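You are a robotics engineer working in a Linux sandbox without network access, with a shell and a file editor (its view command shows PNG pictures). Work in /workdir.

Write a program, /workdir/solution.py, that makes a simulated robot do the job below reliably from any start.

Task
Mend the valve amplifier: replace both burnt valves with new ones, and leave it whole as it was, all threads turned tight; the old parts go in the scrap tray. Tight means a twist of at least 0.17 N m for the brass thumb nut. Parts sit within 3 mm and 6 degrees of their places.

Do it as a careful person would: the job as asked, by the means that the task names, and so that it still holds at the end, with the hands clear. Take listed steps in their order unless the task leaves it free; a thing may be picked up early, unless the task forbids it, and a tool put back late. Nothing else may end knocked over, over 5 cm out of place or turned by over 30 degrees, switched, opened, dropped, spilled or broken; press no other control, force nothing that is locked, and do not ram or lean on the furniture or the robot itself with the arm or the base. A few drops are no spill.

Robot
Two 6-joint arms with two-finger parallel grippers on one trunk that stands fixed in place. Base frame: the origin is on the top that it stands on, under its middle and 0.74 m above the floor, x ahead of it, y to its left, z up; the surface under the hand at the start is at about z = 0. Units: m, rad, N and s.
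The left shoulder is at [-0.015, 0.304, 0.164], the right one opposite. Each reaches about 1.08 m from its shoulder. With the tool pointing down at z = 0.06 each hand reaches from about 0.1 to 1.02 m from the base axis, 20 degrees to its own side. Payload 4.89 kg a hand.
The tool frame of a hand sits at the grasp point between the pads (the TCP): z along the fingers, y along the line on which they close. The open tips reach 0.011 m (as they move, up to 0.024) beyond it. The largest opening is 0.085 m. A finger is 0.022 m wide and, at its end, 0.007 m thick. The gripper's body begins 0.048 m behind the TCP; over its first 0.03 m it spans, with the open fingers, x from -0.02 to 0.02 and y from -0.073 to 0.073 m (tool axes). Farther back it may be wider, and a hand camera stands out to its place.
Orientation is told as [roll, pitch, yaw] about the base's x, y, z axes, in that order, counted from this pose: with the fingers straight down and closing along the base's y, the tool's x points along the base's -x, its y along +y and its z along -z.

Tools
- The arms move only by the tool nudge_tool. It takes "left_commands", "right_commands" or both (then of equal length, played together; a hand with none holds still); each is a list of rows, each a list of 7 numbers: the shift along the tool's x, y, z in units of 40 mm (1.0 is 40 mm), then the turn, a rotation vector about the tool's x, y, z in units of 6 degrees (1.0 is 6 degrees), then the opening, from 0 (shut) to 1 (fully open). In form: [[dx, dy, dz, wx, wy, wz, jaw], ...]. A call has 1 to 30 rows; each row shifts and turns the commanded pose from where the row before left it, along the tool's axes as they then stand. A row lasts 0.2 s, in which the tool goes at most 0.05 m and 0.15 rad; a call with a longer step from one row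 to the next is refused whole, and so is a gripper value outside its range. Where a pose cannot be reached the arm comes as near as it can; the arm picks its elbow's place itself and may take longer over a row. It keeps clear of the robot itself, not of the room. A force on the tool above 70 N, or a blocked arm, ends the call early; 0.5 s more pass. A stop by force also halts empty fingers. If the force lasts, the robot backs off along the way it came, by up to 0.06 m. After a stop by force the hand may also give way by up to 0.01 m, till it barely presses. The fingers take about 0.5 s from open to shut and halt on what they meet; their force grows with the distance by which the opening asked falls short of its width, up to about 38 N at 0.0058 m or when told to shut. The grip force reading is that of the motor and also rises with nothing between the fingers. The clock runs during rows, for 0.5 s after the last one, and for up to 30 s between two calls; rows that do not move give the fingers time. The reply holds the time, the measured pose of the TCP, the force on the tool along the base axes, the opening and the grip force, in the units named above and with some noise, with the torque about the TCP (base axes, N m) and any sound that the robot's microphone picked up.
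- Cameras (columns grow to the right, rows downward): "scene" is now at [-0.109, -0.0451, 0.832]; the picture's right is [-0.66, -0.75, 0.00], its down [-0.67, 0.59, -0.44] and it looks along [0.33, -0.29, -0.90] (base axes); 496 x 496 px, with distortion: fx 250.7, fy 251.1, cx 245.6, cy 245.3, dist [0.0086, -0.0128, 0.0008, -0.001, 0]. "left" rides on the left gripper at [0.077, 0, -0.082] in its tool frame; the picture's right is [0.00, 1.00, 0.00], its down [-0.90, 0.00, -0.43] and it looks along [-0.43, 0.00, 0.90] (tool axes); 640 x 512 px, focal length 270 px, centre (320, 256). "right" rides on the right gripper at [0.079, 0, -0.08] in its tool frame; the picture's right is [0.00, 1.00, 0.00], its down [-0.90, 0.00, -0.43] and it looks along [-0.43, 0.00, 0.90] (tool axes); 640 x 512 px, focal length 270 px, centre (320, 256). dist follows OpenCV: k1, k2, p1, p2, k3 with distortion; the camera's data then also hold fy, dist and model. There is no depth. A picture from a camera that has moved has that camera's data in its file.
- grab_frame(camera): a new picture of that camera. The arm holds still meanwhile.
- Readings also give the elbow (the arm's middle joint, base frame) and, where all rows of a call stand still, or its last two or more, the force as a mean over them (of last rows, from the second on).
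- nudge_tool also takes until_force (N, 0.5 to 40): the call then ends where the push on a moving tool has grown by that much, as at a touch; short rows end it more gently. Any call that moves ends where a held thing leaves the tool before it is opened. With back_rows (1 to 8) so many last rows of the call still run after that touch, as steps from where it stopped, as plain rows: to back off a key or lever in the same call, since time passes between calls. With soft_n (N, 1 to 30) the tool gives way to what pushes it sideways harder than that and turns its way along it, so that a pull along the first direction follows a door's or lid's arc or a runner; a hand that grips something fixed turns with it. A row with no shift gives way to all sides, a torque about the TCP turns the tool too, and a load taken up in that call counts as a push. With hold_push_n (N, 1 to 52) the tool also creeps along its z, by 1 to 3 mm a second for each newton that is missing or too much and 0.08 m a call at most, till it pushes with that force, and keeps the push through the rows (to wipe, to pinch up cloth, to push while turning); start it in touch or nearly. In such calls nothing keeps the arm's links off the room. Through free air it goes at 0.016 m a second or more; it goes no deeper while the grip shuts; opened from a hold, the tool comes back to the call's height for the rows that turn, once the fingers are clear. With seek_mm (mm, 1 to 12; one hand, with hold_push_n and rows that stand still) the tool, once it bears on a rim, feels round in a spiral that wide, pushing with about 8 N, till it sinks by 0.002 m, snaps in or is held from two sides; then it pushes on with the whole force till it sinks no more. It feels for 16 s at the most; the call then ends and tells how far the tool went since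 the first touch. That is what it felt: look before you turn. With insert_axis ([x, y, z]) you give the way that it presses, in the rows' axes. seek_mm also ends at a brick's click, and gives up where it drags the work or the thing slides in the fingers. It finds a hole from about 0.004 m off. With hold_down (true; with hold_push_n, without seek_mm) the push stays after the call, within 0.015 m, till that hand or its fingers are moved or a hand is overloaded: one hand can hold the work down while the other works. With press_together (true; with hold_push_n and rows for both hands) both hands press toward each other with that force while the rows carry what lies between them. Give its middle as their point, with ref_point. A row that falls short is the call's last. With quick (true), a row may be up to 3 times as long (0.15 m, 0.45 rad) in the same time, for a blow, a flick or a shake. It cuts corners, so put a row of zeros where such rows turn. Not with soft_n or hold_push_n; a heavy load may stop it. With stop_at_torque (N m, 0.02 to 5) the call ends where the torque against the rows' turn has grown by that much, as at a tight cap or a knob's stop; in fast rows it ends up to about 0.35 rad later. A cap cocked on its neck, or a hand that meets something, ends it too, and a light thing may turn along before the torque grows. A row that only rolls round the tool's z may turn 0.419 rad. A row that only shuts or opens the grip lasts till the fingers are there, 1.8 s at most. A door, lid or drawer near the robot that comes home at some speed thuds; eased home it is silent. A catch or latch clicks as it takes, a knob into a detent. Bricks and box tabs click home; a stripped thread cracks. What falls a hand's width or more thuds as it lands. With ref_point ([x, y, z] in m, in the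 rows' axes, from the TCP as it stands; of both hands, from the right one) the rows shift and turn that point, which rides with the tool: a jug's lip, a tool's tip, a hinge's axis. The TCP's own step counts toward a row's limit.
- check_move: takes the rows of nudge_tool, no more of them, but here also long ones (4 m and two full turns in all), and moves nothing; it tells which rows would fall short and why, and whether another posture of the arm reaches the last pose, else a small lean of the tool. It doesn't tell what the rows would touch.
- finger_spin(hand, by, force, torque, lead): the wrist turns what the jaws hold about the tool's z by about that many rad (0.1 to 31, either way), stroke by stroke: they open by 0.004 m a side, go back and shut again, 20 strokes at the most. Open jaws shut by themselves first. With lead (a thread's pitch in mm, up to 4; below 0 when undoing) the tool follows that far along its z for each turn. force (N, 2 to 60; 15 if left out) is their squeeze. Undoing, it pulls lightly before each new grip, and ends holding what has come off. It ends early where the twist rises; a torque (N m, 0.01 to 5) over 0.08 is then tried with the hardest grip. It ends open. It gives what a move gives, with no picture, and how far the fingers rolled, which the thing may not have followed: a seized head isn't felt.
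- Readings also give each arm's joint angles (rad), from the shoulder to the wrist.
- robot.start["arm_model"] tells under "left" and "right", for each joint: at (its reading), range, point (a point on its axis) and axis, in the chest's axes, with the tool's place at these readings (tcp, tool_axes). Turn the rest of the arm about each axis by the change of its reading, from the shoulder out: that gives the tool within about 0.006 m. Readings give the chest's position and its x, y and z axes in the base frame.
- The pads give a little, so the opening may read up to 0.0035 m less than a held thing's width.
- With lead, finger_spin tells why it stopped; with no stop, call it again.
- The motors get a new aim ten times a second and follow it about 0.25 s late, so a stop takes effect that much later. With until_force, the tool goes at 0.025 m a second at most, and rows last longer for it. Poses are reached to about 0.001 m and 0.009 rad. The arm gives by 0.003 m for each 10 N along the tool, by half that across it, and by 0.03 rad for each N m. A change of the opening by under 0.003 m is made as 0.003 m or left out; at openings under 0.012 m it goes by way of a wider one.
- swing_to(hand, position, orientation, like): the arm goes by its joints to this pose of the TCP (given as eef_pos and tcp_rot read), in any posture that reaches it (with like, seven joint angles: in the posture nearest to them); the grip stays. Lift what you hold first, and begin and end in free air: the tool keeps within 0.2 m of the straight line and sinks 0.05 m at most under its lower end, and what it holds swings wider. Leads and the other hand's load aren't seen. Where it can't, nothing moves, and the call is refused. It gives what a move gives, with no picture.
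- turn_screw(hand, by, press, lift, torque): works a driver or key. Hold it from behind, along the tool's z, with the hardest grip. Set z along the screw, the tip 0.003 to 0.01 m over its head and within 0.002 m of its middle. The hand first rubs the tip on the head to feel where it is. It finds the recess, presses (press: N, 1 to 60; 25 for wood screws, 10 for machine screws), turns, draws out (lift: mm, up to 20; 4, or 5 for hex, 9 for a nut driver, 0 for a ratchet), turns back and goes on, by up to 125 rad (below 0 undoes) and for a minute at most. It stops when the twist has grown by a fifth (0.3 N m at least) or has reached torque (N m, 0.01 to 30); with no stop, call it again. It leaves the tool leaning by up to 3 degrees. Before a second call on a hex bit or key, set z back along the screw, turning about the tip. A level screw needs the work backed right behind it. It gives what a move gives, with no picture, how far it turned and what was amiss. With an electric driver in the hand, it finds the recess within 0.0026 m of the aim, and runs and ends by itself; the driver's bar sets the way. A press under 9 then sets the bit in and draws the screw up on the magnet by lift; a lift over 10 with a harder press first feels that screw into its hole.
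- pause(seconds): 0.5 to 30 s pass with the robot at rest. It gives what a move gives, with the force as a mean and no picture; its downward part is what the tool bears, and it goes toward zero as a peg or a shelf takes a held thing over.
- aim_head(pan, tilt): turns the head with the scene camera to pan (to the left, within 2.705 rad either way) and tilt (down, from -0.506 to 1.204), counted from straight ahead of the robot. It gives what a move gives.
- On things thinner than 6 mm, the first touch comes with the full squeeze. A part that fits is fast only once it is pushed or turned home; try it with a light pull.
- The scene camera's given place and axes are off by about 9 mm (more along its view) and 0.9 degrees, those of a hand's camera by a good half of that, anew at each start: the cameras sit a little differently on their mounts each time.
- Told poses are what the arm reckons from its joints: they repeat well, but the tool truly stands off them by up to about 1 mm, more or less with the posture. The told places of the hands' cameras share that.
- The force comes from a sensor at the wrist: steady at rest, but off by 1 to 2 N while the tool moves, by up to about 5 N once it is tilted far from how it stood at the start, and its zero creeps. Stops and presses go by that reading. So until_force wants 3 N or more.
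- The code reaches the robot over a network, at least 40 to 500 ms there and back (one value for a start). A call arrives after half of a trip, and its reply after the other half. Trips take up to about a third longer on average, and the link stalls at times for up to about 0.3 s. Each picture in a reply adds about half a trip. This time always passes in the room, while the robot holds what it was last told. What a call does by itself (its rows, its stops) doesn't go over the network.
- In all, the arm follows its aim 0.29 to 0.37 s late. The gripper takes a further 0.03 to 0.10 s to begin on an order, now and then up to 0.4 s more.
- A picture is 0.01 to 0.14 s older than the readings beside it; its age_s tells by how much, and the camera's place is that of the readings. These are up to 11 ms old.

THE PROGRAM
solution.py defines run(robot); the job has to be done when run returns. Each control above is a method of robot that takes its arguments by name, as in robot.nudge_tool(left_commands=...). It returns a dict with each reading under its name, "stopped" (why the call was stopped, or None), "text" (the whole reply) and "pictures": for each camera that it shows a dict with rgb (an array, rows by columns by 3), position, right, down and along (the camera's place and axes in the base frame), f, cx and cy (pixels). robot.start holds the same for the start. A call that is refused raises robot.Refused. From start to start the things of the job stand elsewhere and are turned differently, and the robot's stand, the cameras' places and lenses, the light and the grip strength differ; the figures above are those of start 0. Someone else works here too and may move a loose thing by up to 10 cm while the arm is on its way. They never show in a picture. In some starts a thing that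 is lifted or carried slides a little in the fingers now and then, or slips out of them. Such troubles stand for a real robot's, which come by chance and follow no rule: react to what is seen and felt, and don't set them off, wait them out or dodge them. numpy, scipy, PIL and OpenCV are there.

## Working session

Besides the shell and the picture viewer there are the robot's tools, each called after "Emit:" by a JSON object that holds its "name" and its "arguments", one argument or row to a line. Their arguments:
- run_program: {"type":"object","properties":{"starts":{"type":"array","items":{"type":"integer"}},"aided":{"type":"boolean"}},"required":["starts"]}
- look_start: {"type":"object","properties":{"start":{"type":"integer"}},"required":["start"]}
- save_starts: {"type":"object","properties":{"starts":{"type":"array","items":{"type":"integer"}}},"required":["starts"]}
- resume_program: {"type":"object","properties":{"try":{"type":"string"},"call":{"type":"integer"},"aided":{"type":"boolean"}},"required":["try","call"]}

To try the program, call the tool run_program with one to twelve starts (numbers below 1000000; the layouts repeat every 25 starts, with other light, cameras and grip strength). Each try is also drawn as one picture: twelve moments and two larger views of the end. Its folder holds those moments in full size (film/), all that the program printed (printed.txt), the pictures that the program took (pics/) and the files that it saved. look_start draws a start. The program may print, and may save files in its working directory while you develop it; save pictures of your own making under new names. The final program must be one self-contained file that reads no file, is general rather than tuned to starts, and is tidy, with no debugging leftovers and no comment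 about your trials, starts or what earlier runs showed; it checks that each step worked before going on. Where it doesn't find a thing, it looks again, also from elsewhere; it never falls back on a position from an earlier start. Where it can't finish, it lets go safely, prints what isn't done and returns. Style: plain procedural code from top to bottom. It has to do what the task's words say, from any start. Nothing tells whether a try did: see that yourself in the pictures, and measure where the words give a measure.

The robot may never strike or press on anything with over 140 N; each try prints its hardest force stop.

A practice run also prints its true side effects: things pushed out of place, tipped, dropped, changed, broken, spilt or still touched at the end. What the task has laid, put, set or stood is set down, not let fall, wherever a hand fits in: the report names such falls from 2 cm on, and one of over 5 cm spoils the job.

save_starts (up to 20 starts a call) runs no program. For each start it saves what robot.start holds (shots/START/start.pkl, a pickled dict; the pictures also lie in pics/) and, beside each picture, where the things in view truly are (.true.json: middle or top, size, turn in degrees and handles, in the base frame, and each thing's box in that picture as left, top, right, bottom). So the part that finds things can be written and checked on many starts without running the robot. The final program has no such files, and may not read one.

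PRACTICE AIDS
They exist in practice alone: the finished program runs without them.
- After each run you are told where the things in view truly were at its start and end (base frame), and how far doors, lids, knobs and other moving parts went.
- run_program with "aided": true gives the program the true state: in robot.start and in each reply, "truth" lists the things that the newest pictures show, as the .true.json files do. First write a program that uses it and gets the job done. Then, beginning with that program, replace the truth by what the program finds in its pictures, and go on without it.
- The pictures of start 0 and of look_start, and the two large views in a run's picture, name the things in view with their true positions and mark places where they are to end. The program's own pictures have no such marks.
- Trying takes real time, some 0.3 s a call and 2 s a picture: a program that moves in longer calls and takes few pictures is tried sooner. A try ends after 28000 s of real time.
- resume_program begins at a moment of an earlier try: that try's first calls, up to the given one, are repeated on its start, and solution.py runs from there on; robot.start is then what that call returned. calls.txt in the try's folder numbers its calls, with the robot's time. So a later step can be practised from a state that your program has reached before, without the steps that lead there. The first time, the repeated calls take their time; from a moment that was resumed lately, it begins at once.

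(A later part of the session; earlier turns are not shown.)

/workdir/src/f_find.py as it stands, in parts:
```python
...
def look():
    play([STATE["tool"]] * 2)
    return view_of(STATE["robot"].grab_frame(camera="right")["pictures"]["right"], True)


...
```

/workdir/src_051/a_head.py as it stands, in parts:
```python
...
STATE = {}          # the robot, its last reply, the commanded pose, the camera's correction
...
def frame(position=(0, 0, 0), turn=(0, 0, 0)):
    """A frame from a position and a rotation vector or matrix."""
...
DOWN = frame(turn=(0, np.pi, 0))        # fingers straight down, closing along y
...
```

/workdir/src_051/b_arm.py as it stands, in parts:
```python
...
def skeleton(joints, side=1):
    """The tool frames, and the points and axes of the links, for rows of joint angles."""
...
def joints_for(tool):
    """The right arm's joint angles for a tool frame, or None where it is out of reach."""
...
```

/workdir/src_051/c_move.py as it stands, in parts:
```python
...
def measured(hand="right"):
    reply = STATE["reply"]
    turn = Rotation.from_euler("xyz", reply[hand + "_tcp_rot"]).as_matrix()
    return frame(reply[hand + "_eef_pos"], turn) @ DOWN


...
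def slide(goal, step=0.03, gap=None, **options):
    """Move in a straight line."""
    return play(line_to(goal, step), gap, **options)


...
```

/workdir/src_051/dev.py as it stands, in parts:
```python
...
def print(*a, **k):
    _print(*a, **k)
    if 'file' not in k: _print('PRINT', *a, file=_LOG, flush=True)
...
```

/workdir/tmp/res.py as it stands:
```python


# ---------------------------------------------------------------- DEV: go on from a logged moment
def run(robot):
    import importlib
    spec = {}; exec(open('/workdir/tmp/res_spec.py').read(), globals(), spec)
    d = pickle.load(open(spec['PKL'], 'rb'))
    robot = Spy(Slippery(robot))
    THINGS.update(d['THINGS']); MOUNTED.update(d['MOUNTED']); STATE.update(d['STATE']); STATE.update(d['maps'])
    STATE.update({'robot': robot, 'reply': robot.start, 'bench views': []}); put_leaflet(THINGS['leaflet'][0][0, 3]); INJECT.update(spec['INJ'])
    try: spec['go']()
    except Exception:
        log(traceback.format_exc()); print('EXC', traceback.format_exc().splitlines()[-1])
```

```bash
cd /workdir && cat src/g_hand.py
```

```text
# ---------------------------------------------------------------- handling

def has_slipped():
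    return reading("finger_gap") < kind_of(holding())["width"] - 0.006


def check_hold():
    if has_slipped():
        raise Trouble(f"the {holding()} has slipped out of the fingers")


def wrist_turn(tool):
    joints = joints_for(tool)
    return np.pi if joints is None else abs(joints[5])


def lying_grip(along, lean, side, turn, offset=0.0, skew=0.0):
    """A grip across a lying valve. A skew one turns the valve as the jaws close."""
    depth = (0.0123 - 0.011 * abs(np.sin(lean)) - 0.027 * abs(side)) / np.cos(lean)
    point = inverse(VALVE["rest"]) @ frame((along - 0.041, 0, 0.0148))
    hand = backed(frame(turn=(0, lean, 0)) @ from_above(0, 0, 0, turn), 0.0236 - depth)
    width = 0.032 if along < 0.045 else 0.0285
    return {"tool": point @ flat(0, offset, 0, skew) @ frame(turn=(side, 0, 0)) @ hand, "held": inverse(point @ hand),
            "gap": (width + 0.022 * abs(np.sin(skew))) / np.cos(skew) + 0.011,
            "skew": skew, "handy": along > 0.05 and lean > -0.1 and not skew}


def standing_grip(name, turn, lean=0.0, along=0.0):
    """A grip from above. It is a handy one if it is upright and in the middle, and has room at the thing's seat."""
    kind = kind_of(name)
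    tool = backed(from_above(along, 0, kind["grip"] - 0.0235 + 0.009 * abs(lean), turn, lean), 0.0235)
    handy = not lean and not along
    if handy and name in ("bar", "cage"):
        handy = room_at(place_of("amplifier") @ SEATS[name] @ tool, 0.045, [name, *MOUNTED]) > -0.001
    return {"tool": tool, "held": inverse(tool), "gap": kind["width"] + 0.016, "skew": 0, "handy": handy}


def handy_valve_grips(offsets=(0,), places=(0.058,)):
    return [lying_grip(along, lean, side, turn, offset) for offset, side, along, lean, turn in
            product(offsets, (0, 0.22, -0.22), places, (0.15, 0, 0.35, 0.55), (0, np.pi))]


def odd_valve_grips(skews):
    return [lying_grip(along, lean, side, turn, 0, skew) for skew, side, along, lean, turn in
            product(skews, (0, 0.22, -0.22), (0.042, 0.058, 0.022), (0, -0.3, 0.3, -0.55, 0.55, -0.8, 0.8), (0, np.pi))]


def lying_grips():
    return handy_valve_grips((0, 0.0035, -0.0035), (0.058, 0.052, 0.064)) + odd_valve_grips((0, 0.4, -0.4, 0.7, -0.7))


def standing_grips(name):
    kind, seated = kind_of(name), is_seated(name)
    turns = np.arange(6) * np.pi / 6 if kind is NUT or is_valve(name) else [0]
    turns = (-FLATS, FLATS) if is_valve(name) and seated else turns
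    tools = {turn + half: place_of(name) @ standing_grip(name, turn + half)["tool"] for turn in turns for half in (0, np.pi)}
    turns = sorted(tools, key=lambda turn: wrist_turn(tools[turn]) - 500 * min(room_at(tools[turn], 0.045, (name,)), 0.008))
    leans = (0,) if seated or is_valve(name) else (0, 0.3, -0.3, 0.55, -0.55, 0.75, -0.75)
    places = (0, 0.03, -0.03, 0.06, -0.06) if kind is BAR and not seated else (0,)
    grips = [standing_grip(name, turn, lean, along) for lean, along, turn in product(leans, places, turns)]
    return sorted(grips, key=lambda grip: not grip["handy"])


def tipped_grips():
    """Grips on the ends of the tipped cage's handle, at a slant that lets the hand stand it up."""
    tools = [backed(frame((0, 0.064, 0.02), (-lean, 0, 0)) @ from_above(0, 0, 0, turn), tip_reach(0.05))
             for lean, turn in product((0.7, 0.9, 0.5, 0.3), (np.pi / 2, -np.pi / 2))]
    return [{"tool": tool, "held": inverse(tool), "gap": 0.068, "skew": 0, "handy": False} for tool in tools]


def grips_for(name):
    """The ways to take a thing, in the order of liking, each with the tool's frame in the thing's."""
    if name == "tipped cage":
        return tipped_grips()
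    upright = place_of(name)[2, 2]
    return (lying_grips() if is_valve(name) and upright < 0.9 else []) + (standing_grips(name) if upright > 0.5 else [])


def was_blocked(tool):
    """Whether something has twice been in the way of the fingers at about this frame."""
    return sum(apart(tool, other)[0] < 0.018 and abs(tool[:3, 1] @ other[:3, 1]) > 0.95 for other in STATE["blocked"]) > 1


def room_in_taking(name, grip):
    """The least room that the hand has in coming to a thing and closing on it, and the thing where a skew grip turns it."""
    tool = place_of(name) @ grip["tool"]
    room = room_at(tool, grip["gap"], (name,))
    if grip["skew"] and room > -0.002:
        room = min(room, room_at(tool, (grip["gap"] + 0.03) / 2, (name,)), room_at(tool, 0.033, (name,)),
                   gap_between(name, tool @ grip["held"], model_of(name)["others"]) + 0.008)
    return room


def usable_grips(name):
    """The grips that leave the hand room, then those that are tight."""
    tight = []
    for grip in grips_for(name):
        room = -1 if was_blocked(place_of(name) @ grip["tool"]) else room_in_taking(name, grip)
        if room > (0.003 if place_of(name)[2, 2] < 0.5 else 0.001):
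            yield grip
        elif room > -0.002:
            tight.append((room, grip))
    yield from (grip for _, grip in sorted(tight, key=lambda item: -item[0]))


def some_of(options):
    """The first few options, then ever fewer of the later ones."""
    return (option for i, option in enumerate(islice(options, 130)) if i < 4 or i & (i - 1) == 0 or i % 24 == 12)


def hover_at(name):
    """Bring the open hand near a thing; returns the grip that it is set for."""
    for grip in some_of(usable_grips(name)):
        if travel(backed(place_of(name) @ grip["tool"], HOVER), grip["gap"]):
            return grip
    raise Trouble(f"the hand cannot get at the {name}")


def close_in(name):
    """Put the open fingers round a thing, after a last look at where it is now. Returns the grip."""
    for _ in range(5):
        grip, view = approach("amplifier" if name in MOUNTED else name, lambda: hover_at(name))
        if "holder" in THINGS and box_distance(middle_of(name), *THINGS["holder"]) < 0.1:
            locate("holder", view)
        goal = place_of(name) @ grip["tool"]
        if room_in_taking(name, grip) > -0.002:
            if reach_in(goal):
                short = apply(inverse(measured()), goal[:3, 3])[2]
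                return {**grip, "held": shifted(grip["held"], (0, 0, short))}
            slide(backed(goal, HOVER))
            STATE["blocked"].append(goal)
    STATE["blocked"] = STATE["blocked"][-1:]
    raise Trouble(f"the fingers did not get round the {name}")


def ways_to_free(name):
    """Short shifts of a lying valve, along and across itself, to where the jaws get round it; the best first."""
    place, others = place_of(name), model_of(name)["others"]
    ground, least = place @ inverse(VALVE["rest"]), min(gap_between(name, place, others), 0) - 0.002
    ways = []
    for along, across in product(np.arange(-0.06, 0.061, 0.015), (0, 0.007, -0.007, 0.015, -0.015)):
        way = [ground @ flat(along * share, across * share) @ VALVE["rest"] for share in (0.33, 0.67, 1)]
        borne = box_distance(apply(way[-1], 0.04 * UP) - 0.025 * UP, *THINGS["amplifier"]) < -0.006 or name not in MOUNTED
        if borne and all(gap_between(name, step, others) > least for step in way):
            room = max(room_at(way[-1] @ grip["tool"], grip["gap"], (name,)) for grip in odd_valve_grips((0,))[::3])
            ways.append((min(room, 0.008) - 0.04 * abs(along) - 0.1 * abs(across), room, along, across))
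    return [ground[:3, :3] @ (along, 2 * across, 0) for _, room, along, across in sorted(ways, reverse=True) if room > 0.001]


def draw_free(name):
    """Press the finger tips on a lying valve that the jaws cannot get round, and draw it into the open.

    It rolls sideways half as far as the fingers go.
    """
    ground = place_of(name) @ inverse(VALVE["rest"])
    for shift, lean, side, along, turn in product(ways_to_free(name)[:4], (0, 0.4, -0.4), (0, 0.25, -0.25), (0.004, 0.016, -0.018), range(4)):
        tips = ground @ frame((along, 0, 0.027), (side, lean, 0)) @ from_above(0, 0, 0, turn * np.pi / 2)
        tool = backed(tips, tip_reach(0.012))
        if all(room_at(shifted(tool, share * shift), 0.012, (name,)) > 0.001 for share in (0, 0.5, 1)):
            if travel(backed(tool, HOVER), 0.012):
                slide(backed(tool, 0.012))
                slide(backed(tool, -0.008), 0.001, until_force=3)
                slide(shifted(STATE["tool"], shift), 0.003, until_force=12)
                slide(backed(STATE["tool"], HOVER))
                return find_fallen(name)


def take(name, height):
    """Grip a thing and lift it by this height, unless the hand has it already."""
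    if name == "cage" and "tipped cage" in THINGS:
        take("tipped cage", 0.13)
        hold(name, STATE["held"]["grip"] @ CAGE_WHEN_TIPPED)
    if holding() == name:
        return
    if name not in MOUNTED and not can_take(name):
        make_room([name])
    try:
        grip = close_in(name)
    except Trouble:
        if is_valve(name) and place_of(name)[2, 2] < 0.3:
            draw_free(name)
        raise
    width = set_jaws(0)
    if abs(width - kind_of(name)["width"] - 0.001) > 0.0055:
        set_jaws(grip["gap"])
        slide(backed(STATE["tool"], HOVER))
        STATE["fallen"] = None if is_seated(name) else name
        raise Trouble(f"the jaws did not close on the {name}")
    if is_valve(name) and grip["handy"] and abs(grip["held"][2, 2]) < 0.95 and width > VALVE["width"] + 0.0012:
        grip = {"held": grip["held"] @ END_FOR_END, "handy": False}      # too wide for the glass: this is the base
    if name not in MOUNTED:
        note_vacated(*THINGS[name])
    hold(name, grip["held"])
    STATE["handy"], STATE["pins known"], STATE["blocked"] = grip["handy"], False, []
    rise(0.02, 0.003)
    check_hold()
    rise(height - 0.02, 0.012)
    check_hold()


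def tool_for(place):
    """The tool frame that brings the held thing to this frame."""
    return place @ inverse(STATE["held"]["grip"])


def carry(place):
    """Take the held thing to a frame through free air; False where there is no way."""
    done = travel(tool_for(place))
    check_hold()
    return done


def height_over(place):
    return measured()[2, 3] - tool_for(place)[2, 3]


def lower(place, first=0.0):
    """Bring the held thing straight down on a frame, slowly from the height of its first touch on.

    Returns how far above that frame it has come to rest.
    """
    if height_over(place) < first + 0.008 or not rise(first + 0.006 - height_over(place), 0.005, until_force=6):
        rise(-0.012 - height_over(place), 0.001, until_force=4)
    check_hold()
    return height_over(place)


def release(place):
    """Let go of the held thing, which stays at this frame, and draw the hand back."""
    name, STATE["held"] = holding(), None
    put(name, place)
    set_jaws(reading("finger_gap") + 0.017)
    slide(backed(STATE["tool"], HOVER), 0.012)


def free_spots(name):
    """Frames on the bare bench where a part is out of the way of the work, best first."""
    kind = kind_of(name)
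    extent = apply(kind["rest"], np.vstack([corners(bounds) for bounds in kind["boxes"]]))
    low, high = extent.min(0), extent.max(0)
    tall = high[2] > 0.05
    room, slack = STATE["unsure"].copy(), np.full(GRID.shape[:2], 0.1)
    for other, (place, boxes) in THINGS.items():
        away = box_distance(GRID + 0.01 * UP, place, boxes)
        room = np.minimum(room, away)
        if other in SPARES or other == "tray" and tall:
            slack = np.minimum(slack, away)
    if tall:
        room = np.minimum(room, np.linalg.norm(GRID[..., :2] - FOOT, axis=2) - SHOULDER_SWEEP + 0.01)
    x, y = place_of("amplifier")[:2, 3]
    spots = np.array(list(product(np.arange(0.06, 0.46, 0.01), y + np.arange(-0.4, 0.45, 0.01), np.arange(24) * np.pi / 12)))
    outline = np.array([a + 1j * b for a in np.linspace(low[0], high[0], 12) for b in (low[1], 0, high[1])] + [0.02j, -0.02j])
    points = spots[:, :1] + 1j * spots[:, 1:2] + np.exp(1j * spots[:, 2:]) * outline
    cells = (np.dstack([points.real, points.imag]) - GRID[0, 0, :2]) / 0.004
    room, slack = [sample(np.float32(field), cells).min(1) for field in (room, slack)]
    worth = 2 * np.minimum(room, 0.03) + slack - 0.08 * np.hypot(spots[:, 0] - x, spots[:, 1] - y)
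    order = [i for i in np.argsort(-worth) if room[i] > 0.006]
    return [flat(*spots[i, :2], 0, spots[i, 2]) @ kind["rest"] for i in order[::len(order) // 3000 + 1]]


def set_down(name, needs, pose=np.eye(4)):
    """Set the held part on a free spot of the bench, in this pose; returns the spot.

    needs are lists of frames for the tool there; the hand has to have room at one frame out of each.
    """
    spots = (spot for spot in free_spots(name) if room_at(tool_for(spot @ pose), 0.045, load=load_balls()) > 0.005
             and all(any(room_at(spot @ tool, 0.045) > 0.007 for tool in tools) for tools in needs))
    spot = next((spot for spot in some_of(spots) if carry(shifted(spot @ pose, 0.04 * UP))), None)
    if spot is None:
        raise Trouble(f"there is no room to set the {name} down")
    measure_held(look())
    if not -0.01 < lower(spot @ pose) < 0.008:
        THINGS[f"something {len(THINGS)}"] = (spot, kind_of(name)["boxes"])
        rise(HOVER)
        raise Trouble(f"the bench is not bare where the {name} was to go")
    release(spot @ pose)
    return spot


def set_aside(name, height):
    """Take a part and set it down on the bench, where the hand can take it up again in a handy way."""
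    take(name, height)
    THINGS.pop("room for the " + name, None)
    again = handy_valve_grips() if is_valve(name) else [standing_grip(name, turn) for turn in (0, np.pi)]
    set_down(name, [[grip["tool"] for grip in again if grip["handy"]] or [inverse(STATE["held"]["grip"])]])


def bring_over(seat, height):
    if not carry(shifted(place_of("amplifier") @ seat, UP * height)):
        raise Trouble(f"the {holding()} cannot be brought to the amplifier")


def line_up(seat, height):
    """Bring the held thing to this height over a frame on the amplifier, and look at both."""
    measure_held(approach("amplifier", lambda: bring_over(seat, height))[1])
    check_hold()


def seat_on(seat, clear, first, deep):
    """Lower the held thing over its studs, from the height clear on, till it is less than deep above its seat.

    first is the height at which it meets the studs. Where it catches there, the hand feels for the way.
    """
    line_up(seat, clear)
    settle(tool_for(shifted(place_of("amplifier") @ seat, UP * clear)))
    for turn in (0, 0, 0.012, -0.012, 0.024, -0.024, 0):
        rise(first + 0.007 - height_over(place_of("amplifier") @ seat), 0.005, until_force=8)
        view = look()
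        check_hold()
        measure("amplifier", view, place_of("amplifier"))
        measure_held(view)
        place = place_of("amplifier") @ rolled(seat, turn)
        settle(tool_for(shifted(place, UP * (first + 0.006))))
        if lower(place, first) < deep:
            return
        felt = play([STATE["tool"]] * 2, hold_push_n=8, seek_mm=4)
        check_hold()
        if "sank" in (felt or "") and height_over(place) < deep + 0.002:
            return
        rise(0.003)
    rise(clear - first, 0.008)
    raise Trouble(f"the {holding()} does not go into its place")


def mount(name, seat):
    release(place_of("amplifier") @ seat)
    MOUNTED[name] = seat
```

```bash
cd /workdir && cat src/h_job.py
```

```text
# ---------------------------------------------------------------- the steps of the job

def room_in_dragging(place, grip):
    """The room that the arm has in holding the amplifier when that stands at this frame."""
    before = place_of("amplifier")
    put("amplifier", place)
    room = room_at(place @ grip, 0.08, ("amplifier",))
    put("amplifier", before)
    return room


def transformer_grips(goal):
    """The grips by which the amplifier can be slid to a frame; first those that pull it and need least torque."""
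    place = place_of("amplifier")
    step = inverse(place) @ goal
    along, across, _ = apply(step, (0, 0.035, 0)) - (0, 0.035, 0)
    sides = sorted((0.065, -0.065), key=lambda x: abs(0.012 * yaw_of(step) - x * across + 0.054 * along) - 0.7 * x * along)
    shares = (0, 0.5, 1 + 0.004 / max(apart(place, goal)[0], 0.02))
    for x, lean, turn in product(sides, (0, 0.2, -0.2, 0.4, -0.4, -0.6), (-np.pi / 2, np.pi / 2)):
        grip = from_above(x, 0.089, 0.098, turn, lean)
        if all(room_in_dragging(between(place, goal, share), grip) > 0.002 for share in shares):
            yield grip


def hover_at_transformer(goal):
    """Bring the open hand over a transformer; returns the grip, or None where it cannot get there."""
    return next((grip for grip in transformer_grips(goal) if travel(backed(place_of("amplifier") @ grip, HOVER), 0.08)), None)


def pull_amplifier(goal):
    """Take the amplifier by a transformer and slide it toward a frame; False where the hand cannot get at it."""
    grip, _ = approach("amplifier", lambda: hover_at_transformer(goal))
    if grip is None:
        return False
    before = place_of("amplifier")
    if reach_in(before @ grip) and set_jaws(0) > 0.06:
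        slide(between(before, goal, 1 + ARM_GIVE / max(apart(before @ grip, goal @ grip)[0], 0.008)) @ grip, 0.004)
        after = measured() @ inverse(grip)
        put("amplifier", flat(*after[:2, 3], 0, yaw_of(after)))
    set_jaws(0.085)
    slide(backed(STATE["tool"], HOVER), 0.012)
    if not locate("amplifier", look()):
        find("amplifier")
    STATE["way home"] = inverse(place_of("amplifier")) @ before @ STATE["way home"]
    note_vacated(before, AMPLIFIER["boxes"])
    return True


def drag_amplifier(goals):
    """Slide the amplifier to the first of these frames that the hand can take it to. Returns whether it was moved."""
    goal = next((goal for goal in some_of(goals) if next(transformer_grips(goal), None) is not None), None)
    pulls = 0
    while goal is not None and pulls < 3 and np.any(np.greater(apart(place_of("amplifier"), goal), (0.005, 0.05))):
        if not pull_amplifier(goal):
            break
        pulls += 1
    return pulls > 0


def amplifier_places(around, xs, ys, turns):
    """The frames, so far from a given one, to which the amplifier can slide over free bench, and the room around them."""
    place = place_of("amplifier")
    rim = rectangle(-0.12, 0.12, -0.055, 0.12, 0.02, LIGHTER, 0.012)[:, :3]
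    goals = np.array([flat(x, y) @ rolled(around, turn) for x, y, turn in product(xs, ys, turns)])
    own, start = ("amplifier", *MOUNTED), apply(place, rim)
    ends = rim @ goals[:, :3, :3].transpose(0, 2, 1) + goals[:, None, :3, 3]
    room = np.minimum(room_distance(ends, own), room_distance((start + ends) / 2, own))
    free = np.all(room >= np.minimum(room_distance(start, own), 0.006) - 0.001, axis=1)
    return goals[free], np.minimum(room[free].min(1), 0.014)


def effort(place, goals):
    """How far it is from a frame to each of these, turning included."""
    return np.array([np.dot(apart(place, goal), (1, 0.15)) for goal in goals])


def swept_by(tool, gap):
    """The low balls (x, y, z, radius) of arm and hand at a frame, and of the shoulder on its way there."""
    joints = np.array([joints_for(pose) for pose in (tool, backed(tool, HOVER))])
    turning = [[heading, *joints[1, 1:]] for heading in np.arange(joints[:, 0].min(), 0.8, 0.08)]
    tools, arm, radii, link = arm_balls(np.vstack([joints, *turning]))
    hand = hand_balls(gap)
    balls = [np.c_[arm[i, link >= 1], radii[link >= 1]] for i in (0, 1)] + [np.c_[apply(tools[0], hand[:, :3]), hand[:, 3]]]
    balls = np.vstack(balls + [np.c_[centres[link == 1], radii[link == 1]] for centres in arm[2:]])
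    return balls[balls[:, 2] - balls[:, 3] < 0.19]


def nut_room(place):
    """The room that the fingers have for turning the nuts, with the amplifier at this frame."""
    return min(np.linalg.norm((place @ SEATS[nut])[:2, 3] - FOOT) for nut in NUTS) - SPIN_RADIUS


def make_room(names):
    """Slide the amplifier by the least that lets the arm, whose shoulder swings out low, get at its nuts and these things.

    Returns whether it was moved.
    """
    place, boxes = place_of("amplifier"), model_of("amplifier")["boxes"]
    for name in ("amplifier", *MOUNTED):
        del THINGS[name]
    needs = [[swept_by(place_of(name) @ grip["tool"], grip["gap"]) for grip in islice(some_of(usable_grips(name)), 0, 12, 2)]
             if name in THINGS else [swept_by(from_above(0.26, min(place[1, 3] - 0.27, -0.55), 0.25), 0.085)] for name in names]
    put("amplifier", place)
    goals, leeway = amplifier_places(place, np.arange(-0.04, 0.1, 0.005), np.arange(-0.08, 0.14, 0.005), (-0.24, -0.12, 0, 0.12, 0.24))
    room = np.minimum(np.array([nut_room(goal) for goal in goals]) + 0.005, 0.015)
    for ways in filter(None, needs):
        ways = [balls[box_distance(balls[:, :3], place, boxes) - balls[:, 3] < 0.12] for balls in ways]
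        spans = [box_distance((balls[:, :3] - goals[:, None, :3, 3]) @ goals[:, :3, :3], np.eye(4), boxes) - balls[:, 3] for balls in ways]
        room = np.minimum(room, np.max([span.min(1, initial=1) for span in spans], axis=0))
    return drag_amplifier(goals[np.argsort(0.15 * effort(place, goals) - 0.4 * leeway - room)])


def can_take(name):
    if name not in THINGS:
        return False
    start, place = joints_for(STATE["tool"]), place_of(name)
    return any(room_in_taking(name, grip) > 0.001
               and find_path(start, joints_for(backed(place @ grip["tool"], HOVER)), grip["gap"])
               for grip in islice(some_of(usable_grips(name)), 0, 8, 3))


def fetch(name, height):
    """Take a part from the bench in a handy way. Where it lies awkwardly, lay it elsewhere first."""
    for _ in range(3):
        take(name, height)
        if STATE["handy"]:
            return
        set_aside(name, height)
    raise Trouble(f"the {name} cannot be taken in a handy way")


def find_tray():
    for side in (1, -1):
        survey(side)
        if "tray" in THINGS:
            return
    raise Trouble("the scrap tray is not to be found")


def clear_way_to_spares():
    """Look for the new valves, and make room for the arm to get at them."""
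    find_spares(survey(-1))
    for _ in range(2):
        if (nut_room(place_of("amplifier")) < -0.002 or not all(map(can_take, SPARES))) and make_room(SPARES):
            find_spares(survey(-1))


def find_missing_spares():
    """With the cage off, the arm gets to where it could not look before."""
    for side in (-1, 1):
        if not all(name in THINGS for name in SPARES):
            find_spares(survey(side))
    if not all(name in THINGS for name in SPARES):
        raise Trouble("a new valve is not to be found")


def keep_room_for(name):
    """Keep a place on the bench free for a big part."""
    for spot in free_spots(name)[:1]:
        THINGS["room for the " + name] = (spot, [kind_of(name)["boxes"][0] * [1, 1, 0] + [[0, 0, 0], [0, 0, 0.012]]])


def spin(**how):
    STATE["reply"] = STATE["robot"].finger_spin(hand="right", **how)
    STATE["tool"], STATE["gap"] = measured(), NUT["width"] + 0.016
    return STATE["reply"]["stopped"] or ""


def unscrew(name):
    """Turn a nut off its stud and lift it."""
    close_in(name)
    for _ in range(6):
        stopped = spin(by=-31.0, lead=-1.0)
        if stopped:
            break
    if "come off" not in stopped:
        set_jaws(STATE["gap"])
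        rise(HOVER)
        raise Trouble(f"the {name} did not come off ({stopped})")
    STATE["gap"] = 0
    hold(name, inverse(from_above(0, 0, NUT["grip"])))
    STATE["handy"] = True
    rise(0.03, 0.006)
    check_hold()


def undo_nut(name):
    if is_seated(name):
        unscrew(name)
    set_aside(name, 0.04)


def turn_over(name):
    """Turn the held nut over on the bench: take it at a slant, stand it on its rim and tip it on."""
    slanted = from_above(0, 0, 0.0065, 0, 0.7) @ frame((-0.004, 0, -0.022))
    tool = set_down(name, [[slanted]]) @ slanted
    if not travel(backed(tool, HOVER)) or not reach_in(tool):
        raise Trouble(f"the hand cannot get at the {name}")
    set_jaws(0)
    hold(name, inverse(slanted))
    STATE["handy"] = False
    rise(0.05, 0.008)
    pushes = [from_above(-0.026, 0, 0.043, turn) for turn in (0, np.pi)]
    spot = set_down(name, [pushes], frame((-0.0065, 0, 0.0125), (0, np.pi / 2, 0)))
    STATE["fallen"] = name
    for tool in spot @ pushes:
        if travel(backed(tool, HOVER), 0) and reach_in(tool):
            slide(shifted(tool, 0.03 * spot[:3, 0]), 0.003, until_force=5)
            break
    rise(HOVER)


def tighten_nut(name):
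    """Set a nut on its stud and turn it down till it is tight. One that turns without end is upside down."""
    if is_seated(name):
        close_in(name)
    else:
        fetch(name, 0.05)
        turns = [rolled(SEATS[name], turn) for turn in np.arange(12) * np.pi / 6]
        seat_on(min(turns, key=lambda seat: wrist_turn(tool_for(place_of("amplifier") @ seat))), 0.04, 0.012, 0.0087)
        STATE["held"], STATE["turned"], MOUNTED[name] = None, 0.0, SEATS[name]
        put(name, place_of("amplifier") @ SEATS[name])
    for _ in range(6):
        stopped = spin(by=31.0, lead=1.0, torque=0.25)
        STATE["turned"] += abs(STATE["reply"].get("fingers rolled", 0))
        if stopped:
            break
        x, y, z = place_of(name)[:3, 3] + UP * 0.001 * max(THREAD_TURNS - STATE["turned"] / (2 * np.pi), 0)
        set_jaws(STATE["gap"])
        settle(from_above(x, y, z + NUT["grip"], yaw_of(STATE["tool"] @ DOWN)))
    set_jaws(STATE["gap"])
    rise(HOVER, 0.012)
    if not stopped:
        unscrew(name)
        turn_over(name)
    if "rose to the torque" not in stopped:
        raise Trouble(f"the {name} did not get tight ({stopped or 'it was upside down'})")
    if STATE["turned"] < 0.7 * 2 * np.pi * THREAD_TURNS:
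        unscrew(name)
        raise Trouble(f"the {name} went tight too early")


def refit(name, clear, first):
    """Put the bar or the cage back over the studs."""
    fetch(name, clear if name in MOUNTED else 0.05)
    seat_on(SEATS[name], clear, first, 0.003)
    mount(name, SEATS[name])


def burnt_valves():
    """The two valves in the amplifier that have white tops."""
    names = [f"valve {i}" for i in range(len(SOCKETS))]
    for view in views_of(apply(place_of("amplifier"), (0, 0, 0.14)), 0.12):
        tops = [apply(place_of(name), circle(0, 0, 0.079, 0.006, LIGHTER, 16)[:, :3]) for name in names]
        if locate("amplifier", view) and in_sight(view, np.array(tops), []).all():
            light = [np.percentile(sample(view["rgb"], project(view, top))[:, 2], 25) for top in tops]
            order = np.argsort(light)
            if light[order[1]] > 1.6 * light[order[0]]:
                return [names[i] for i in sorted(order[1:])]
    raise Trouble("the burnt valves cannot be told from the good one")


def scrap_places():
    """Frames in the tray for a valve, lying or nearly so, best first: to one side, and away from the other one."""
    places = []
    taken = [apply(other, np.linspace(0.01 * UP, 0.07 * UP, 5)) for other in STATE["scrapped"].values()] or [np.zeros((1, 3))]
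    for x, y, yaw in product(np.linspace(-0.024, 0.024, 5), np.linspace(-0.04, 0.04, 7), np.arange(24) * np.pi / 12):
        spot = flat(x, y, TRAY_FLOOR, yaw)
        spare = np.min([0.051, 0.071] - np.abs(apply(spot, corners(box(-0.041, 0.041, -0.012, 0.012, 0, 0)))[:, :2]))
        axis = apply(spot, np.linspace((-0.03, 0, 0), (0.03, 0, 0), 5))
        away = np.linalg.norm(axis[:, None, :2] - np.vstack(taken)[:, :2], axis=2).min()
        for tilt in (0,) if is_crosswise() else (0.35, 0.55, 0.75):
            pose = spot @ frame((-0.027, 0, 0), (0, -tilt, 0)) @ frame((0.027, 0, 0)) @ VALVE["rest"]
            if spare > 0.002:
                places.append((min(spare, 0.006) + min(away, 0.04) - 0.015 * tilt, pose))
    return [pose for _, pose in sorted(places, key=lambda item: -item[0])]


def bring_to_tray():
    """Carry the held valve over a free place in the tray; returns that place in the tray's frame."""
    places = (pose for pose in scrap_places() if room_at(tool_for(place_of("tray") @ pose), 0.045) > 0.003)
    for pose in islice(places, 12):
        if carry(shifted(place_of("tray") @ pose, 0.05 * UP)):
            return pose
    raise Trouble("the hand cannot get at the tray")


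def scrap(name):
    """Pull a burnt valve and lay it in the tray."""
    if holding() or not is_in_tray(place_of(name)):
        take(name, 0.125 if name in MOUNTED else 0.06)
        if not is_crosswise():
            hold(name, inverse(from_above(0, 0, VALVE["grip"])))
        pose, _ = approach("tray", bring_to_tray)
        place = place_of("tray") @ pose
        slide(tool_for(shifted(place, 0.045 * UP)))
        if lower(place, 0.004) > 0.035:
            rise(HOVER)
            raise Trouble("the valve does not go down into the tray")
        release(place)
        if not locate("tray", look()):
            find("tray")
        if not is_in_tray(place):
            STATE["fallen"] = name
            raise Trouble("the tray was not under the valve any more")
    STATE["scrapped"][name] = inverse(place_of("tray")) @ THINGS.pop(name)[0]


def place_left_arm(joints, gap):
    """Swing the left arm to a posture, with the right hand up over its own side of the bench, out of the way."""
    if np.abs(np.delete(STATE["reply"]["left_joint angles"], 2) - joints).max() < 0.03:
        return
    if "amplifier" in THINGS and not any(travel(from_above(x, y, 0.36)) for x, y in STANDS):
        raise Trouble("the right hand cannot make way")
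    swing_left(joints, gap)


def fold_left_arm():
    """Stand the left arm upright over its own foot, where it is out of the way."""
    place_left_arm([0.6, 0.0, 0.45, 0.45, np.pi / 2, STATE["reply"]["left_joint angles"][6]], 0.085)


def bring_left_arm():
    mirror = np.diag([1, -1, 1, 1])
    place_left_arm(joints_for(mirror @ backed(rolled(MEETING, np.pi / 2), 0.08) @ mirror), 0.05)
    check_hold()


def hand_over(name):
    """Give the valve to the left hand, which takes it by its base."""
    meeting, turns = (rolled(MEETING, np.pi / 2), (-2.2, -2.5, -1.9)) if is_crosswise() else (MEETING, (0, 0.3, -0.3))
    if not is_crosswise():
        hold(name, inverse(from_above(0, 0, VALVE["grip"])))
    slide_left(backed(meeting, 0.08), 0.05)
    place = next(filter(carry, [rolled(meeting @ IN_LEFT_HAND, turn) for turn in turns]), None)
    if place is None:
        raise Trouble("the hands cannot meet")
    measure_held(look())
    settle(tool_for(place))
    check_hold()
    slide_left(meeting, 0.05)
    play_left([meeting] * 2, 0)
    if abs(STATE["reply"]["left_finger_gap"] - 0.031) > 0.004:
        play_left([meeting] * 2, 0.05)
        slide_left(backed(meeting, 0.08), 0.05)
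        raise Trouble("the left hand did not close on the valve")
    STATE["left holds"] = name
    release(measured("left") @ IN_LEFT_HAND)
    slide(backed(STATE["tool"], 0.05))


def see_pins(name):
    """Have the left hand show the valve's pins; returns the valve's frame in that hand's."""
    slide_left(rolled(MEETING, 2.9), 0)
    put(name, measured("left") @ IN_LEFT_HAND)
    for back in (0.018, 0.035):
        if travel(rolled(place_of(name), np.pi) @ frame((-0.077, 0, -back))):
            place = measure_pins(place_of(name), look())
            if place is not None:
                return inverse(measured("left")) @ rolled(place, np.pi)
    raise Trouble("the valve's pins are not to be seen")


def take_back(name):
    """Have the left hand turn the valve upright, and take it by its top, knowing how its pins stand."""
    in_left = see_pins(name)
    slide_left(MEETING, 0)
    put(name, measured("left") @ in_left)
    grip = from_above(0, 0, VALVE["grip"], -np.copysign(FLATS, wrapped(yaw_of(place_of(name)) - yaw_of(MEETING @ IN_LEFT_HAND))))
    if not travel(backed(place_of(name) @ grip, 0.045), 0.045):
        raise Trouble("the hands cannot meet")
    measure(name, look(), place_of(name), freedom=(0.003, 0.003, 0.002, 0, 0, 0))
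    if not reach_in(place_of(name) @ grip) or abs(set_jaws(0) - VALVE["width"]) > 0.004:
        set_jaws(0.045)
        rise(HOVER)
        raise Trouble("the jaws did not close on the valve's top")
    hold(name, inverse(grip))
    STATE["left holds"], STATE["pins known"] = None, True
    play_left([MEETING] * 2, 0.05)
    slide_left(backed(MEETING, 0.08), 0.05)
    check_hold()


def push_home(seat):
    """Push the held valve into a socket, trying it a little turned and shifted, till it snaps in."""
    for x, turn in product((0, 0.0015, -0.0015), (0, 0.06, -0.06, 0.12, -0.12, 0.19, -0.19)):
        line_up(shifted(seat, (0, 0.033, 0)), 0.09)
        place = place_of("amplifier") @ seat @ flat(x, 0, 0, turn)
        slide(tool_for(shifted(place, UP * 0.09)))
        settle(tool_for(shifted(place, UP * 0.022)))
        check_hold()
        rise(-0.03, 0.0011, until_force=26)
        check_hold()
        if "snap" in (STATE["reply"].get("heard") or ""):
            return
        rise(0.075, 0.008)
    raise Trouble("the valve does not snap into its socket")


def plug_in(name, socket):
    """Put a new valve into an empty socket."""
    if STATE["left holds"] is None and not (holding() and STATE["pins known"]):
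        if holding() is None:
            fold_left_arm()
        fetch(name, 0.125 if name in MOUNTED else 0.06)
        bring_left_arm()
        hand_over(name)
    if STATE["left holds"]:
        take_back(name)
    seat = min((rolled(SEATS[socket], turn) for turn in (0, np.pi)),
               key=lambda seat: wrist_turn(tool_for(place_of("amplifier") @ seat)))
    push_home(seat)
    mount(name, seat)


def note_fall(name, hand):
    x, y, z = measured(hand)[:3, 3]
    put(name, flat(x, y, np.clip(z - 0.1, 0, DECK)) @ kind_of(name)["rest"])
    STATE["fallen"] = name


def recover():
    """After a mishap: get the hand into free air, and find what has slipped out of a hand."""
    STATE["tool"] = measured()
    if holding() and has_slipped():
        note_fall(holding(), "right")
        STATE["held"] = None
    if STATE["left holds"] and STATE["reply"]["left_finger_gap"] < 0.02:
        note_fall(STATE["left holds"], "left")
        STATE["left holds"] = None
    if STATE["tool"][2, 3] < 0.25:
        rise(0.05, 0.012)
    if STATE["fallen"]:
        find_fallen(STATE["fallen"])
        STATE["fallen"] = None


def attempt(step, *what):
    """Do a step, and after a mishap go on with it from where things are."""
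    for count, margin in enumerate(MARGINS):
        STATE["margin"] = margin
        try:
            if count:
                recover()
            return step(*what)
        except (Trouble, STATE["robot"].Refused) as trouble:
            print(f"{step.__name__}: {trouble}")
    raise Trouble(f"{step.__name__} failed again and again")


def let_go():
    """Set down what the hands hold, on a free place or else on whatever is under it."""
    try:
        if STATE["left holds"]:
            take_back(STATE["left holds"])
        if holding() and is_valve(holding()):
            scrap(holding())
        elif holding():
            set_aside(holding(), 0.05)
    except (Trouble, STATE["robot"].Refused):
        if holding():
            rise(0.03 - STATE["tool"][2, 3], 0.004, until_force=5)
            release(measured() @ STATE["held"]["grip"])


def get_ready():
    for hand in ("left", "right"):
        attempt(take_working_posture, hand)
    attempt(fold_left_arm)
    attempt(find_amplifier)
    attempt(find_tray)
    attempt(clear_way_to_spares)
    for name in ("cage", "bar"):
        keep_room_for(name)


def open_amplifier():
    for nut in NUTS:
        attempt(undo_nut, nut)
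    attempt(set_aside, "cage", 0.13)
    attempt(set_aside, "bar", 0.05)


def swap_valves():
    attempt(find_missing_spares)
    burnt = attempt(burnt_valves)
    for valve in burnt:
        attempt(scrap, valve)
    for spare, socket in zip(SPARES, burnt):
        attempt(plug_in, spare, socket)
    attempt(fold_left_arm)


def close_amplifier():
    attempt(refit, "bar", 0.06, 0.029)
    attempt(refit, "cage", 0.13, 0.0165)
    for nut in NUTS:
        attempt(tighten_nut, nut)


def slide_amplifier_back():
    steps = np.arange(-0.035, 0.036, 0.005)
    for _ in range(2):
        home = place_of("amplifier") @ STATE["way home"]
        if np.any(np.greater(apart(place_of("amplifier"), home), (0.035, 0.35))):
            goals, leeway = amplifier_places(home, steps, steps, (-0.1, 0, 0.1))
            attempt(drag_amplifier, goals[np.argsort(effort(home, goals) - leeway)][::4])
    if np.any(np.greater(apart(np.eye(4), STATE["way home"]), (0.045, 0.5))):
        raise Trouble("the amplifier does not go back to its place")


def draw_hand_back():
    rise(0.05)
    any(map(travel, sorted([from_above(0.3, y, 0.4) for y in (-0.3, -0.2, -0.1)], key=lambda tool: -room_at(tool, 0.085))))


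def run(robot):
    STATE.update({"robot": robot, "reply": robot.start, "gap": 0.085, "fix": np.eye(4),
                  "held": None, "left holds": None, "fallen": None, "turned": 0.0, "way home": np.eye(4),
                  "clutter": np.ones(GRID.shape[:2], np.float32), "vacated": False, "blocked": [], "scrapped": {},
                  "margin": MARGINS[0]})
    STATE.update({"tool": measured(), "first view": view_of(robot.start["pictures"]["right"], True)})
    THINGS.update(trunk=TRUNK, neck=NECK)
    put_leaflet(0.435)
    to_do = [get_ready, open_amplifier, swap_valves, close_amplifier, slide_amplifier_back, draw_hand_back]
    try:
        while to_do:
            to_do[0]()
            to_do.pop(0)
        print("The amplifier is mended.")
    except Trouble as trouble:
        print(f"Stopped: {trouble}. Not done:", ", ".join(part.__name__.replace("_", " ") for part in to_do))
        let_go()
```

```bash
cd /workdir && cat src/dev.py; cat tmp/lg.sh; cat tmp/base.py | head -60
```

```text
# ---------------------------------------------------------------- DEV ONLY
import pickle, time, sys, traceback
np.set_printoptions(precision=4, suppress=True, linewidth=250)
_LOG = open('log.txt', 'w'); _N = [0, 0]
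def log(*a):
    print(*a, file=_LOG, flush=True)
def brief(r, h='right'):
    ex = {k: v for k, v in r.items() if not k.startswith(('left', 'right', 'chest', 'head', 'stop')) and k not in ('text', 'pictures', 'truth', 'clock', 'arm_model') and v}
    return f"t={r['clock']:.1f} {h[0]} p={r[h+'_eef_pos']} rpy={r[h+'_tcp_rot']} F={r[h+'_contact_force']} gap={r[h+'_finger_gap']} {(r['stopped'] or '')[:200]} {ex or ''}"
def _stack():
    f = sys._getframe(2); names = []
    while f and f.f_code.co_name not in ('run', '_run', 'get_ready', 'open_amplifier', 'swap_valves', 'close_amplifier'):
        if not f.f_code.co_name.startswith(('<', '_', 'attempt', 'play')): names.append(f.f_code.co_name)
        f = f.f_back
    return '/'.join(names[::-1])
def _state():
    return {'THINGS': dict(THINGS), 'MOUNTED': dict(MOUNTED), 'STATE': {k: v for k, v in STATE.items() if k not in ('robot', 'reply', 'dev', 'first view', 'bench views', 'clutter', 'unsure')}}
class Spy:
    def __init__(s, robot):
        s.r = robot; s.start = robot.start; s.Refused = robot.Refused
    def __getattr__(s, name):
        def call(**k):
            _N[0] += 1; where = _stack()
            try: r = getattr(s.r, name)(**k)
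            except s.Refused as e:
                log(_N[0], where, name, 'REFUSED', e); raise
            odd = [l for l in r['text'].split('\n') if 'leant' in l or 'out of reach' in l or 'touch' in l and 'first touch' not in l and not l.startswith('stopped')]
            if odd and name != 'check_move': log('   ODD', odd); _print(_N[0], where, str(odd)[:170])
            if name == 'check_move':
                if 'short' in r['text']: log(_N[0], where, 'CHECK', r['text'][:200])
            elif name == 'grab_frame':
                _N[1] += 1; cam = k['camera']
                d = dict(r['pictures'][cam]); d['truth'] = r.get('truth'); d.update(_state()); d['where'] = where
                d['read'] = {a: v for a, v in STATE['reply'].items() if a not in ('pictures', 'text', 'truth')}
                pickle.dump(d, open(f'v{_N[1]:03d}_{cam}.pkl', 'wb')); log(_N[0], where, f'PICTURE v{_N[1]:03d}'); STATE['truth'] = r.get('truth')
            else:
                rows = k.get('right_commands') or k.get('left_commands') or []
                log(_N[0], where, name[:6], len(rows), {a: v for a, v in k.items() if 'commands' not in a} or '', brief(r, 'left' if 'left_commands' in k else 'right'))
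                if r.get('heard') and r['heard'] not in ('pop', 'snap'): print(f"{_N[0]} {where} heard {r['heard']}"[:150])
            pickle.dump({**_state(), 'maps': {k: STATE.get(k) for k in ('clutter', 'unsure')} if name == 'grab_frame' else None}, open(f's{_N[0]:03d}.pkl', 'wb')) if name == 'grab_frame' else None
            return r
        return call
_fit = fit
def fit(views, model, place, *a, **k):
    now, share = _fit(views, model, place, *a, **k); d = inverse(place) @ now
    log('     fit', _stack(), f'share {share:.2f} n {len(STATE["dev"][1]) if "dev" in STATE else 0} moved mm', (d[:3, 3] * 1e3).round(1), 'deg', np.degrees(turn_of(d)).round(1), 'at', now[:3, 3], round(np.degrees(yaw_of(now)), 1))
    return now, share
_matches = matches
def matches(name, *a, **k):
    m = _matches(name, *a, **k); log('     matches', name, [(round(float(s), 2), p[:2, 3].round(3).tolist()) for s, p in m]); return m
_attempt = attempt
def attempt(step, *what):
    log('==', step.__name__, str(what)[:40].replace('\n', ' '), 'cpu', round(time.process_time())); pickle.dump({**_state(), 'maps': {k: STATE.get(k) for k in ('clutter', 'unsure')}}, open(f'a{_N[0]:03d}.pkl', 'wb'))
    return _attempt(step, *what)
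_recover = recover
def recover():
    log('== RECOVER'); _recover()
_print = print
def print(*a, **k):
    _print(*a, **k)
    if 'file' not in k: _print('PRINT', *a, file=_LOG, flush=True)
_run = run
def run(robot):
    try: _run(Spy(robot))
    except Exception:
        log(traceback.format_exc()); print('EXC', traceback.format_exc().splitlines()[-1])
    log('END cpu', round(time.process_time()))
#!/bin/bash
# lg.sh run from-pattern nth [to-pattern]
f=runs/$1/log.txt
sed -n "$2,$3p" $f | sed -e 's/stopped in row \([0-9]*\) (right hand): the force on the tool changed by as much as was asked.*/TOUCH row \1/' -e 's/nudge_ //' -e "s/{'until_force': \([0-9.]*\)}/uf\1/" -e 's/ deg / /' -e 's/moved mm //' -e 's/  */ /g' | grep -v '/look [0-9]* t=' | cut -c1-${4:-260}
import pickle,glob,os,sys,time
for f in ('a_head','b_arm','c_move','d_see','e_things','f_find','g_hand','h_job'):
    if os.path.exists(f'/workdir/src/{f}.py'): exec(open(f'/workdir/src/{f}.py').read())
np.set_printoptions(precision=4,suppress=True,linewidth=200)
STATE['margin']=.015; STATE['fix']=np.eye(4); STATE['held']=None
def L(f): return pickle.load(open(f,'rb'))
def V(f):
    d=L(f); STATE['reply']=d['read']; v=view_of(d,'scene' not in f and 'left' not in f); v['truth']=d['truth']; v['name']=f; v['tool']=measured(); v['read']=d['read']; return v
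def TR(s):
    T=[]
    for f in glob.glob(f'/workdir/sv/{s}/*.pkl'):
        for t in L(f)['truth']:
            if 'centre' in t and not any(t['name']==o['name'] and np.linalg.norm(np.subtract(t['centre'],o['centre']))<.015 for o in T): T.append(t)
    return T
def amp_true(T):
    c=[t for t in T if t['name']=='valve cage'][0]; return flat(*c['centre'][:2],0,np.radians(c['yaw']))
def show(views,sc=1,crop=None,cols=2,out='tmp/a.png',dev=True):
    ims=[]; k=0; found,miss,trust=STATE['dev']
    for v in views:
        im=cv2.resize(np.uint8(v['rgb'][:,:,::-1]*(0.6+0.4*v['open'][...,None])),None,fx=sc,fy=sc,interpolation=cv2.INTER_CUBIC); k=0
        for w,pts,px,n,st in found:
            if w is v:
                for p,nn,m,t in zip(px,n,miss[k:],trust[k:]):
                    q=(p+nn*m+.5)*sc-.5; cv2.circle(im,tuple(int(round(a*16)) for a in q),16,(0,255,0) if abs(m)<1.3 and t>.1 else (0,0,255),-1,16,4)
            k+=len(pts)
        if crop: im=im[int(crop[1]*sc):int(crop[3]*sc),int(crop[0]*sc):int(crop[2]*sc)]
        ims.append(im)
    if out is None: return ims
    sheet(ims,cols,out)
def sheet(ims,cols,out='tmp/a.png'):
    H=max(i.shape[0] for i in ims); W=max(i.shape[1] for i in ims)
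    ims=[cv2.copyMakeBorder(i,0,H-i.shape[0],0,W-i.shape[1],0) for i in ims]
    while len(ims)%cols: ims.append(ims[0]*0)
    cv2.imwrite(out,np.vstack([np.hstack(ims[i:i+cols]) for i in range(0,len(ims),cols)]))
def W(run,n,cam='right'):
    """a view of a logged run, with the state as it was"""
    d=L(glob.glob(f'/workdir/runs/{run}/v{n:03d}_*.pkl')[0]); THINGS.clear(); THINGS.update(d['THINGS']); MOUNTED.clear(); MOUNTED.update(d['MOUNTED']); STATE.update(d['STATE'])
    return V(glob.glob(f'/workdir/runs/{run}/v{n:03d}_*.pkl')[0])
def zoom(v,point,s,out=360,gamma=1,pts=None,label=None):
    c=project(v,np.array(point,float)); k=out/(2*s); A=np.float32([[k,0,out/2-k*c[0]],[0,k,out/2-k*c[1]]])
    im=cv2.warpAffine(np.uint8(255*(v['rgb'][:,:,::-1]/255)**gamma),A,(out,out),flags=cv2.INTER_CUBIC)
    if pts is not None:
        for q in project(v,np.array(pts))@A[:,:2].T+A[:,2]: cv2.circle(im,tuple(int(round(a*16)) for a in q),14,(0,255,0),-1,16,4)
    if label: cv2.putText(im,str(label),(4,16),0,.5,(255,255,255),1)
    return im
def near(v,word,p):
    return min([t for t in v['truth'] if word in t['name'] and 'centre' in t and 'holder' not in t['name']],key=lambda t:np.linalg.norm(np.subtract(t['centre'],p)))
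```

```bash
cd /workdir && cat > tmp/res_spec.py <<'EOF'
PKL='/workdir/runs/052_start44/a000.pkl'
INJ={'valve':0,'spare':0,'cage':0}
def go():
    T=lambda p,r: frame(p,Rotation.from_euler('xyz',r).as_matrix())@DOWN
    STATE['tool']=measured(); STATE['gap']=0
    qa=joints_for(measured()); qb=joints_for(T([0.2771,-0.2264,0.3211],[-0.005,0.005,0.276]))
    for s in np.arange(.1,1.35,.1):
        st=slide(skeleton(qa+(qb-qa)*s)[0][0])
        r=STATE['reply']; print(round(s,2),r['clock'],r['right_eef_pos'],r['right_contact_force'],r['right_ft_torque'],r['right_finger_gap'],st,r.get('heard'))
        if st: break
    look()
EOF
./build.sh src/dev.py tmp/inj2.py tmp/res.py; tmp/lg.sh 052_start44 1 40
```

```text
2313 solution.py
== set_aside ('cage', 0.13) cpu 1
2 go/set_aside/take/close_in/approach/hover_at/travel 10 t=620.7 r p=[0.3114, -0.3253, 0.2515] rpy=[0.002, 0.004, -1.016] F=[-0.1, -0.4, -0.2] gap=0.0277 
4 go/set_aside/take/close_in/approach/look PICTURE v001
 matches amplifier [(0.86, [0.307, -0.328]), (0.46, [0.28, -0.34]), (0.38, [0.313, -0.294])]
 fit go/set_aside/take/close_in/approach/locate/measure share 0.99 n 147 [0. 0.5 0. ] [ 0. 0. -0.2] at [ 0.3122 -0.3243 0. ] -58.2
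 fit go/set_aside/take/close_in/approach/locate/measure share 0.99 n 147 [-0.4 5.9 0. ] [0. 0. 0.7] at [ 0.3122 -0.3243 0. ] -58.2
 fit go/set_aside/take/close_in/approach/locate/measure share 0.11 n 166 [ 0.5 -1.8 0. ] [ 0. 0. -3.7] at [ 0.3115 -0.2939 0. ] -117.9
5 go/set_aside/take/close_in/reach_in/slide 1 t=623.6 r p=[0.3122, -0.3245, 0.2459] rpy=[0.002, -0.002, -1.014] F=[-0.2, -0.3, 0.0] gap=0.0277 
6 go/set_aside/take/close_in/reach_in/slide 13 uf6 t=626.9 r p=[0.3126, -0.3244, 0.1864] rpy=[0.004, -0.002, -1.014] F=[-0.5, -0.3, 0.1] gap=0.0277 
7 go/set_aside/take/set_jaws 1 t=628.1 r p=[0.3126, -0.3244, 0.1864] rpy=[0.002, -0.002, -1.014] F=[0.0, -0.4, -0.1] gap=0.0119 
8 go/set_aside/take/rise/slide 7 t=630.2 r p=[0.3124, -0.3243, 0.207] rpy=[0.004, -0.002, -1.014] F=[-0.1, -0.3, -2.6] gap=0.0119 
9 go/set_aside/take/rise/slide 10 t=633.0 r p=[0.312, -0.3241, 0.3167] rpy=[0.004, -0.002, -1.014] F=[-0.6, -0.1, -2.4] gap=0.0119 
11 go/set_aside/set_down/carry/travel 30 t=636.6 r p=[0.2771, -0.2264, 0.3211] rpy=[-0.005, 0.005, 0.276] F=[-0.2, -0.3, 0.1] gap=0.0 stopped in row 12 (right hand): the held thing left the tool; the commanded pose is now the measured one {'heard': 'thud'}
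PRINT 11 go/set_aside/set_down/carry/travel heard thud
PRINT set_aside: a move through the air fell short (stopped in row 12 (right hand): the held thing left the tool; the commanded pose is now the measured one)
== RECOVER
13 go/recover/recover/find_fallen/find_fallen/views_around_thing/views_of/travel 4 t=638.3 r p=[0.2918, -0.2132, 0.265] rpy=[0.001, 0.007, 0.728] F=[-0.5, -0.3, 0.3] gap=0.0 
15 go/recover/recover/find_fallen/find_fallen/views_around_thing/views_of/look PICTURE v002
 matches amplifier [(0.66, [0.303, -0.316]), (0.52, [0.326, -0.34])]
 fit go/recover/recover/find_fallen/find_fallen/locate/measure share 0.98 n 130 [-0.7 0.1 0. ] [ 0. 0. -0.1] at [ 0.3119 -0.3237 0. ] -58.2
 fit go/recover/recover/find_fallen/find_fallen/locate/measure share 0.98 n 130 [11.4 3.9 0. ] [0. 0. 2.7] at [ 0.3119 -0.3237 0. ] -58.2
 fit go/recover/recover/find_fallen/find_fallen/locate/measure share 0.28 n 136 [-2.8 -1.1 0. ] [ 0. 0. -3.3] at [ 0.323 -0.3384 0. ] -46.7
 matches tray []
 fit go/recover/recover/find_fallen/find_fallen/locate/measure share 0.69 n 29 [ 1.1 -2.4 0. ] [ 0. 0. -0.5] at [ 0.3947 -0.0697 0. ] 77.7
17 go/recover/recover/find_fallen/find_fallen/views_around_thing/views_of/travel 12 t=643.6 r p=[0.2928, -0.2389, 0.2647] rpy=[0.004, 0.002, -0.672] F=[-0.2, 0.1, 0.0] gap=0.0 
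19 go/recover/recover/find_fallen/find_fallen/views_around_thing/views_of/look PICTURE v003
 matches amplifier [(0.43, [0.294, -0.309]), (0.33, [0.318, -0.296]), (0.31, [0.314, -0.335])]
 fit go/recover/recover/find_fallen/find_fallen/locate/measure share 0.97 n 75 [-0.8 -0. 0. ] [0. 0. 0.] at [ 0.3115 -0.323 0. ] -58.2
 fit go/recover/recover/find_fallen/find_fallen/locate/measure share 0.89 n 74 [-7.4 4.7 0. ] [ 0. 0. -0.1] at [ 0.3136 -0.3265 0. ] -58.3
 fit go/recover/recover/find_fallen/find_fallen/locate/measure share 0.80 n 82 [2.1 7.5 0. ] [0. 0. 8.4] at [ 0.302 -0.3078 0. ] -58.3
 matches tray [(0.84, [0.4, -0.072])]
 fit go/recover/recover/find_fallen/find_fallen/locate/measure share 0.57 n 72 [-3.1 4.8 0. ] [ 0. 0. -0.2] at [ 0.3943 -0.0738 0. ] 77.8
 fit go/recover/recover/find_fallen/find_fallen/locate/measure share 0.58 n 72 [ 1.5 -0.5 0. ] [ 0. 0. -0.5] at [ 0.3955 -0.0684 0. ] 77.2
21 go/recover/recover/find_fallen/find_fallen/views_around_thing/views_of/travel 23 t=651.2 r p=[0.2664, -0.2099, 0.2646] rpy=[-0.005, 0.002, 2.128] F=[-0.4, -0.4, 0.1] gap=0.0 
23 go/recover/recover/find_fallen/find_fallen/views_around_thing/views_of/look PICTURE v004
 matches amplifier [(0.54, [0.319, -0.332]), (0.46, [0.283, -0.355])]
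```

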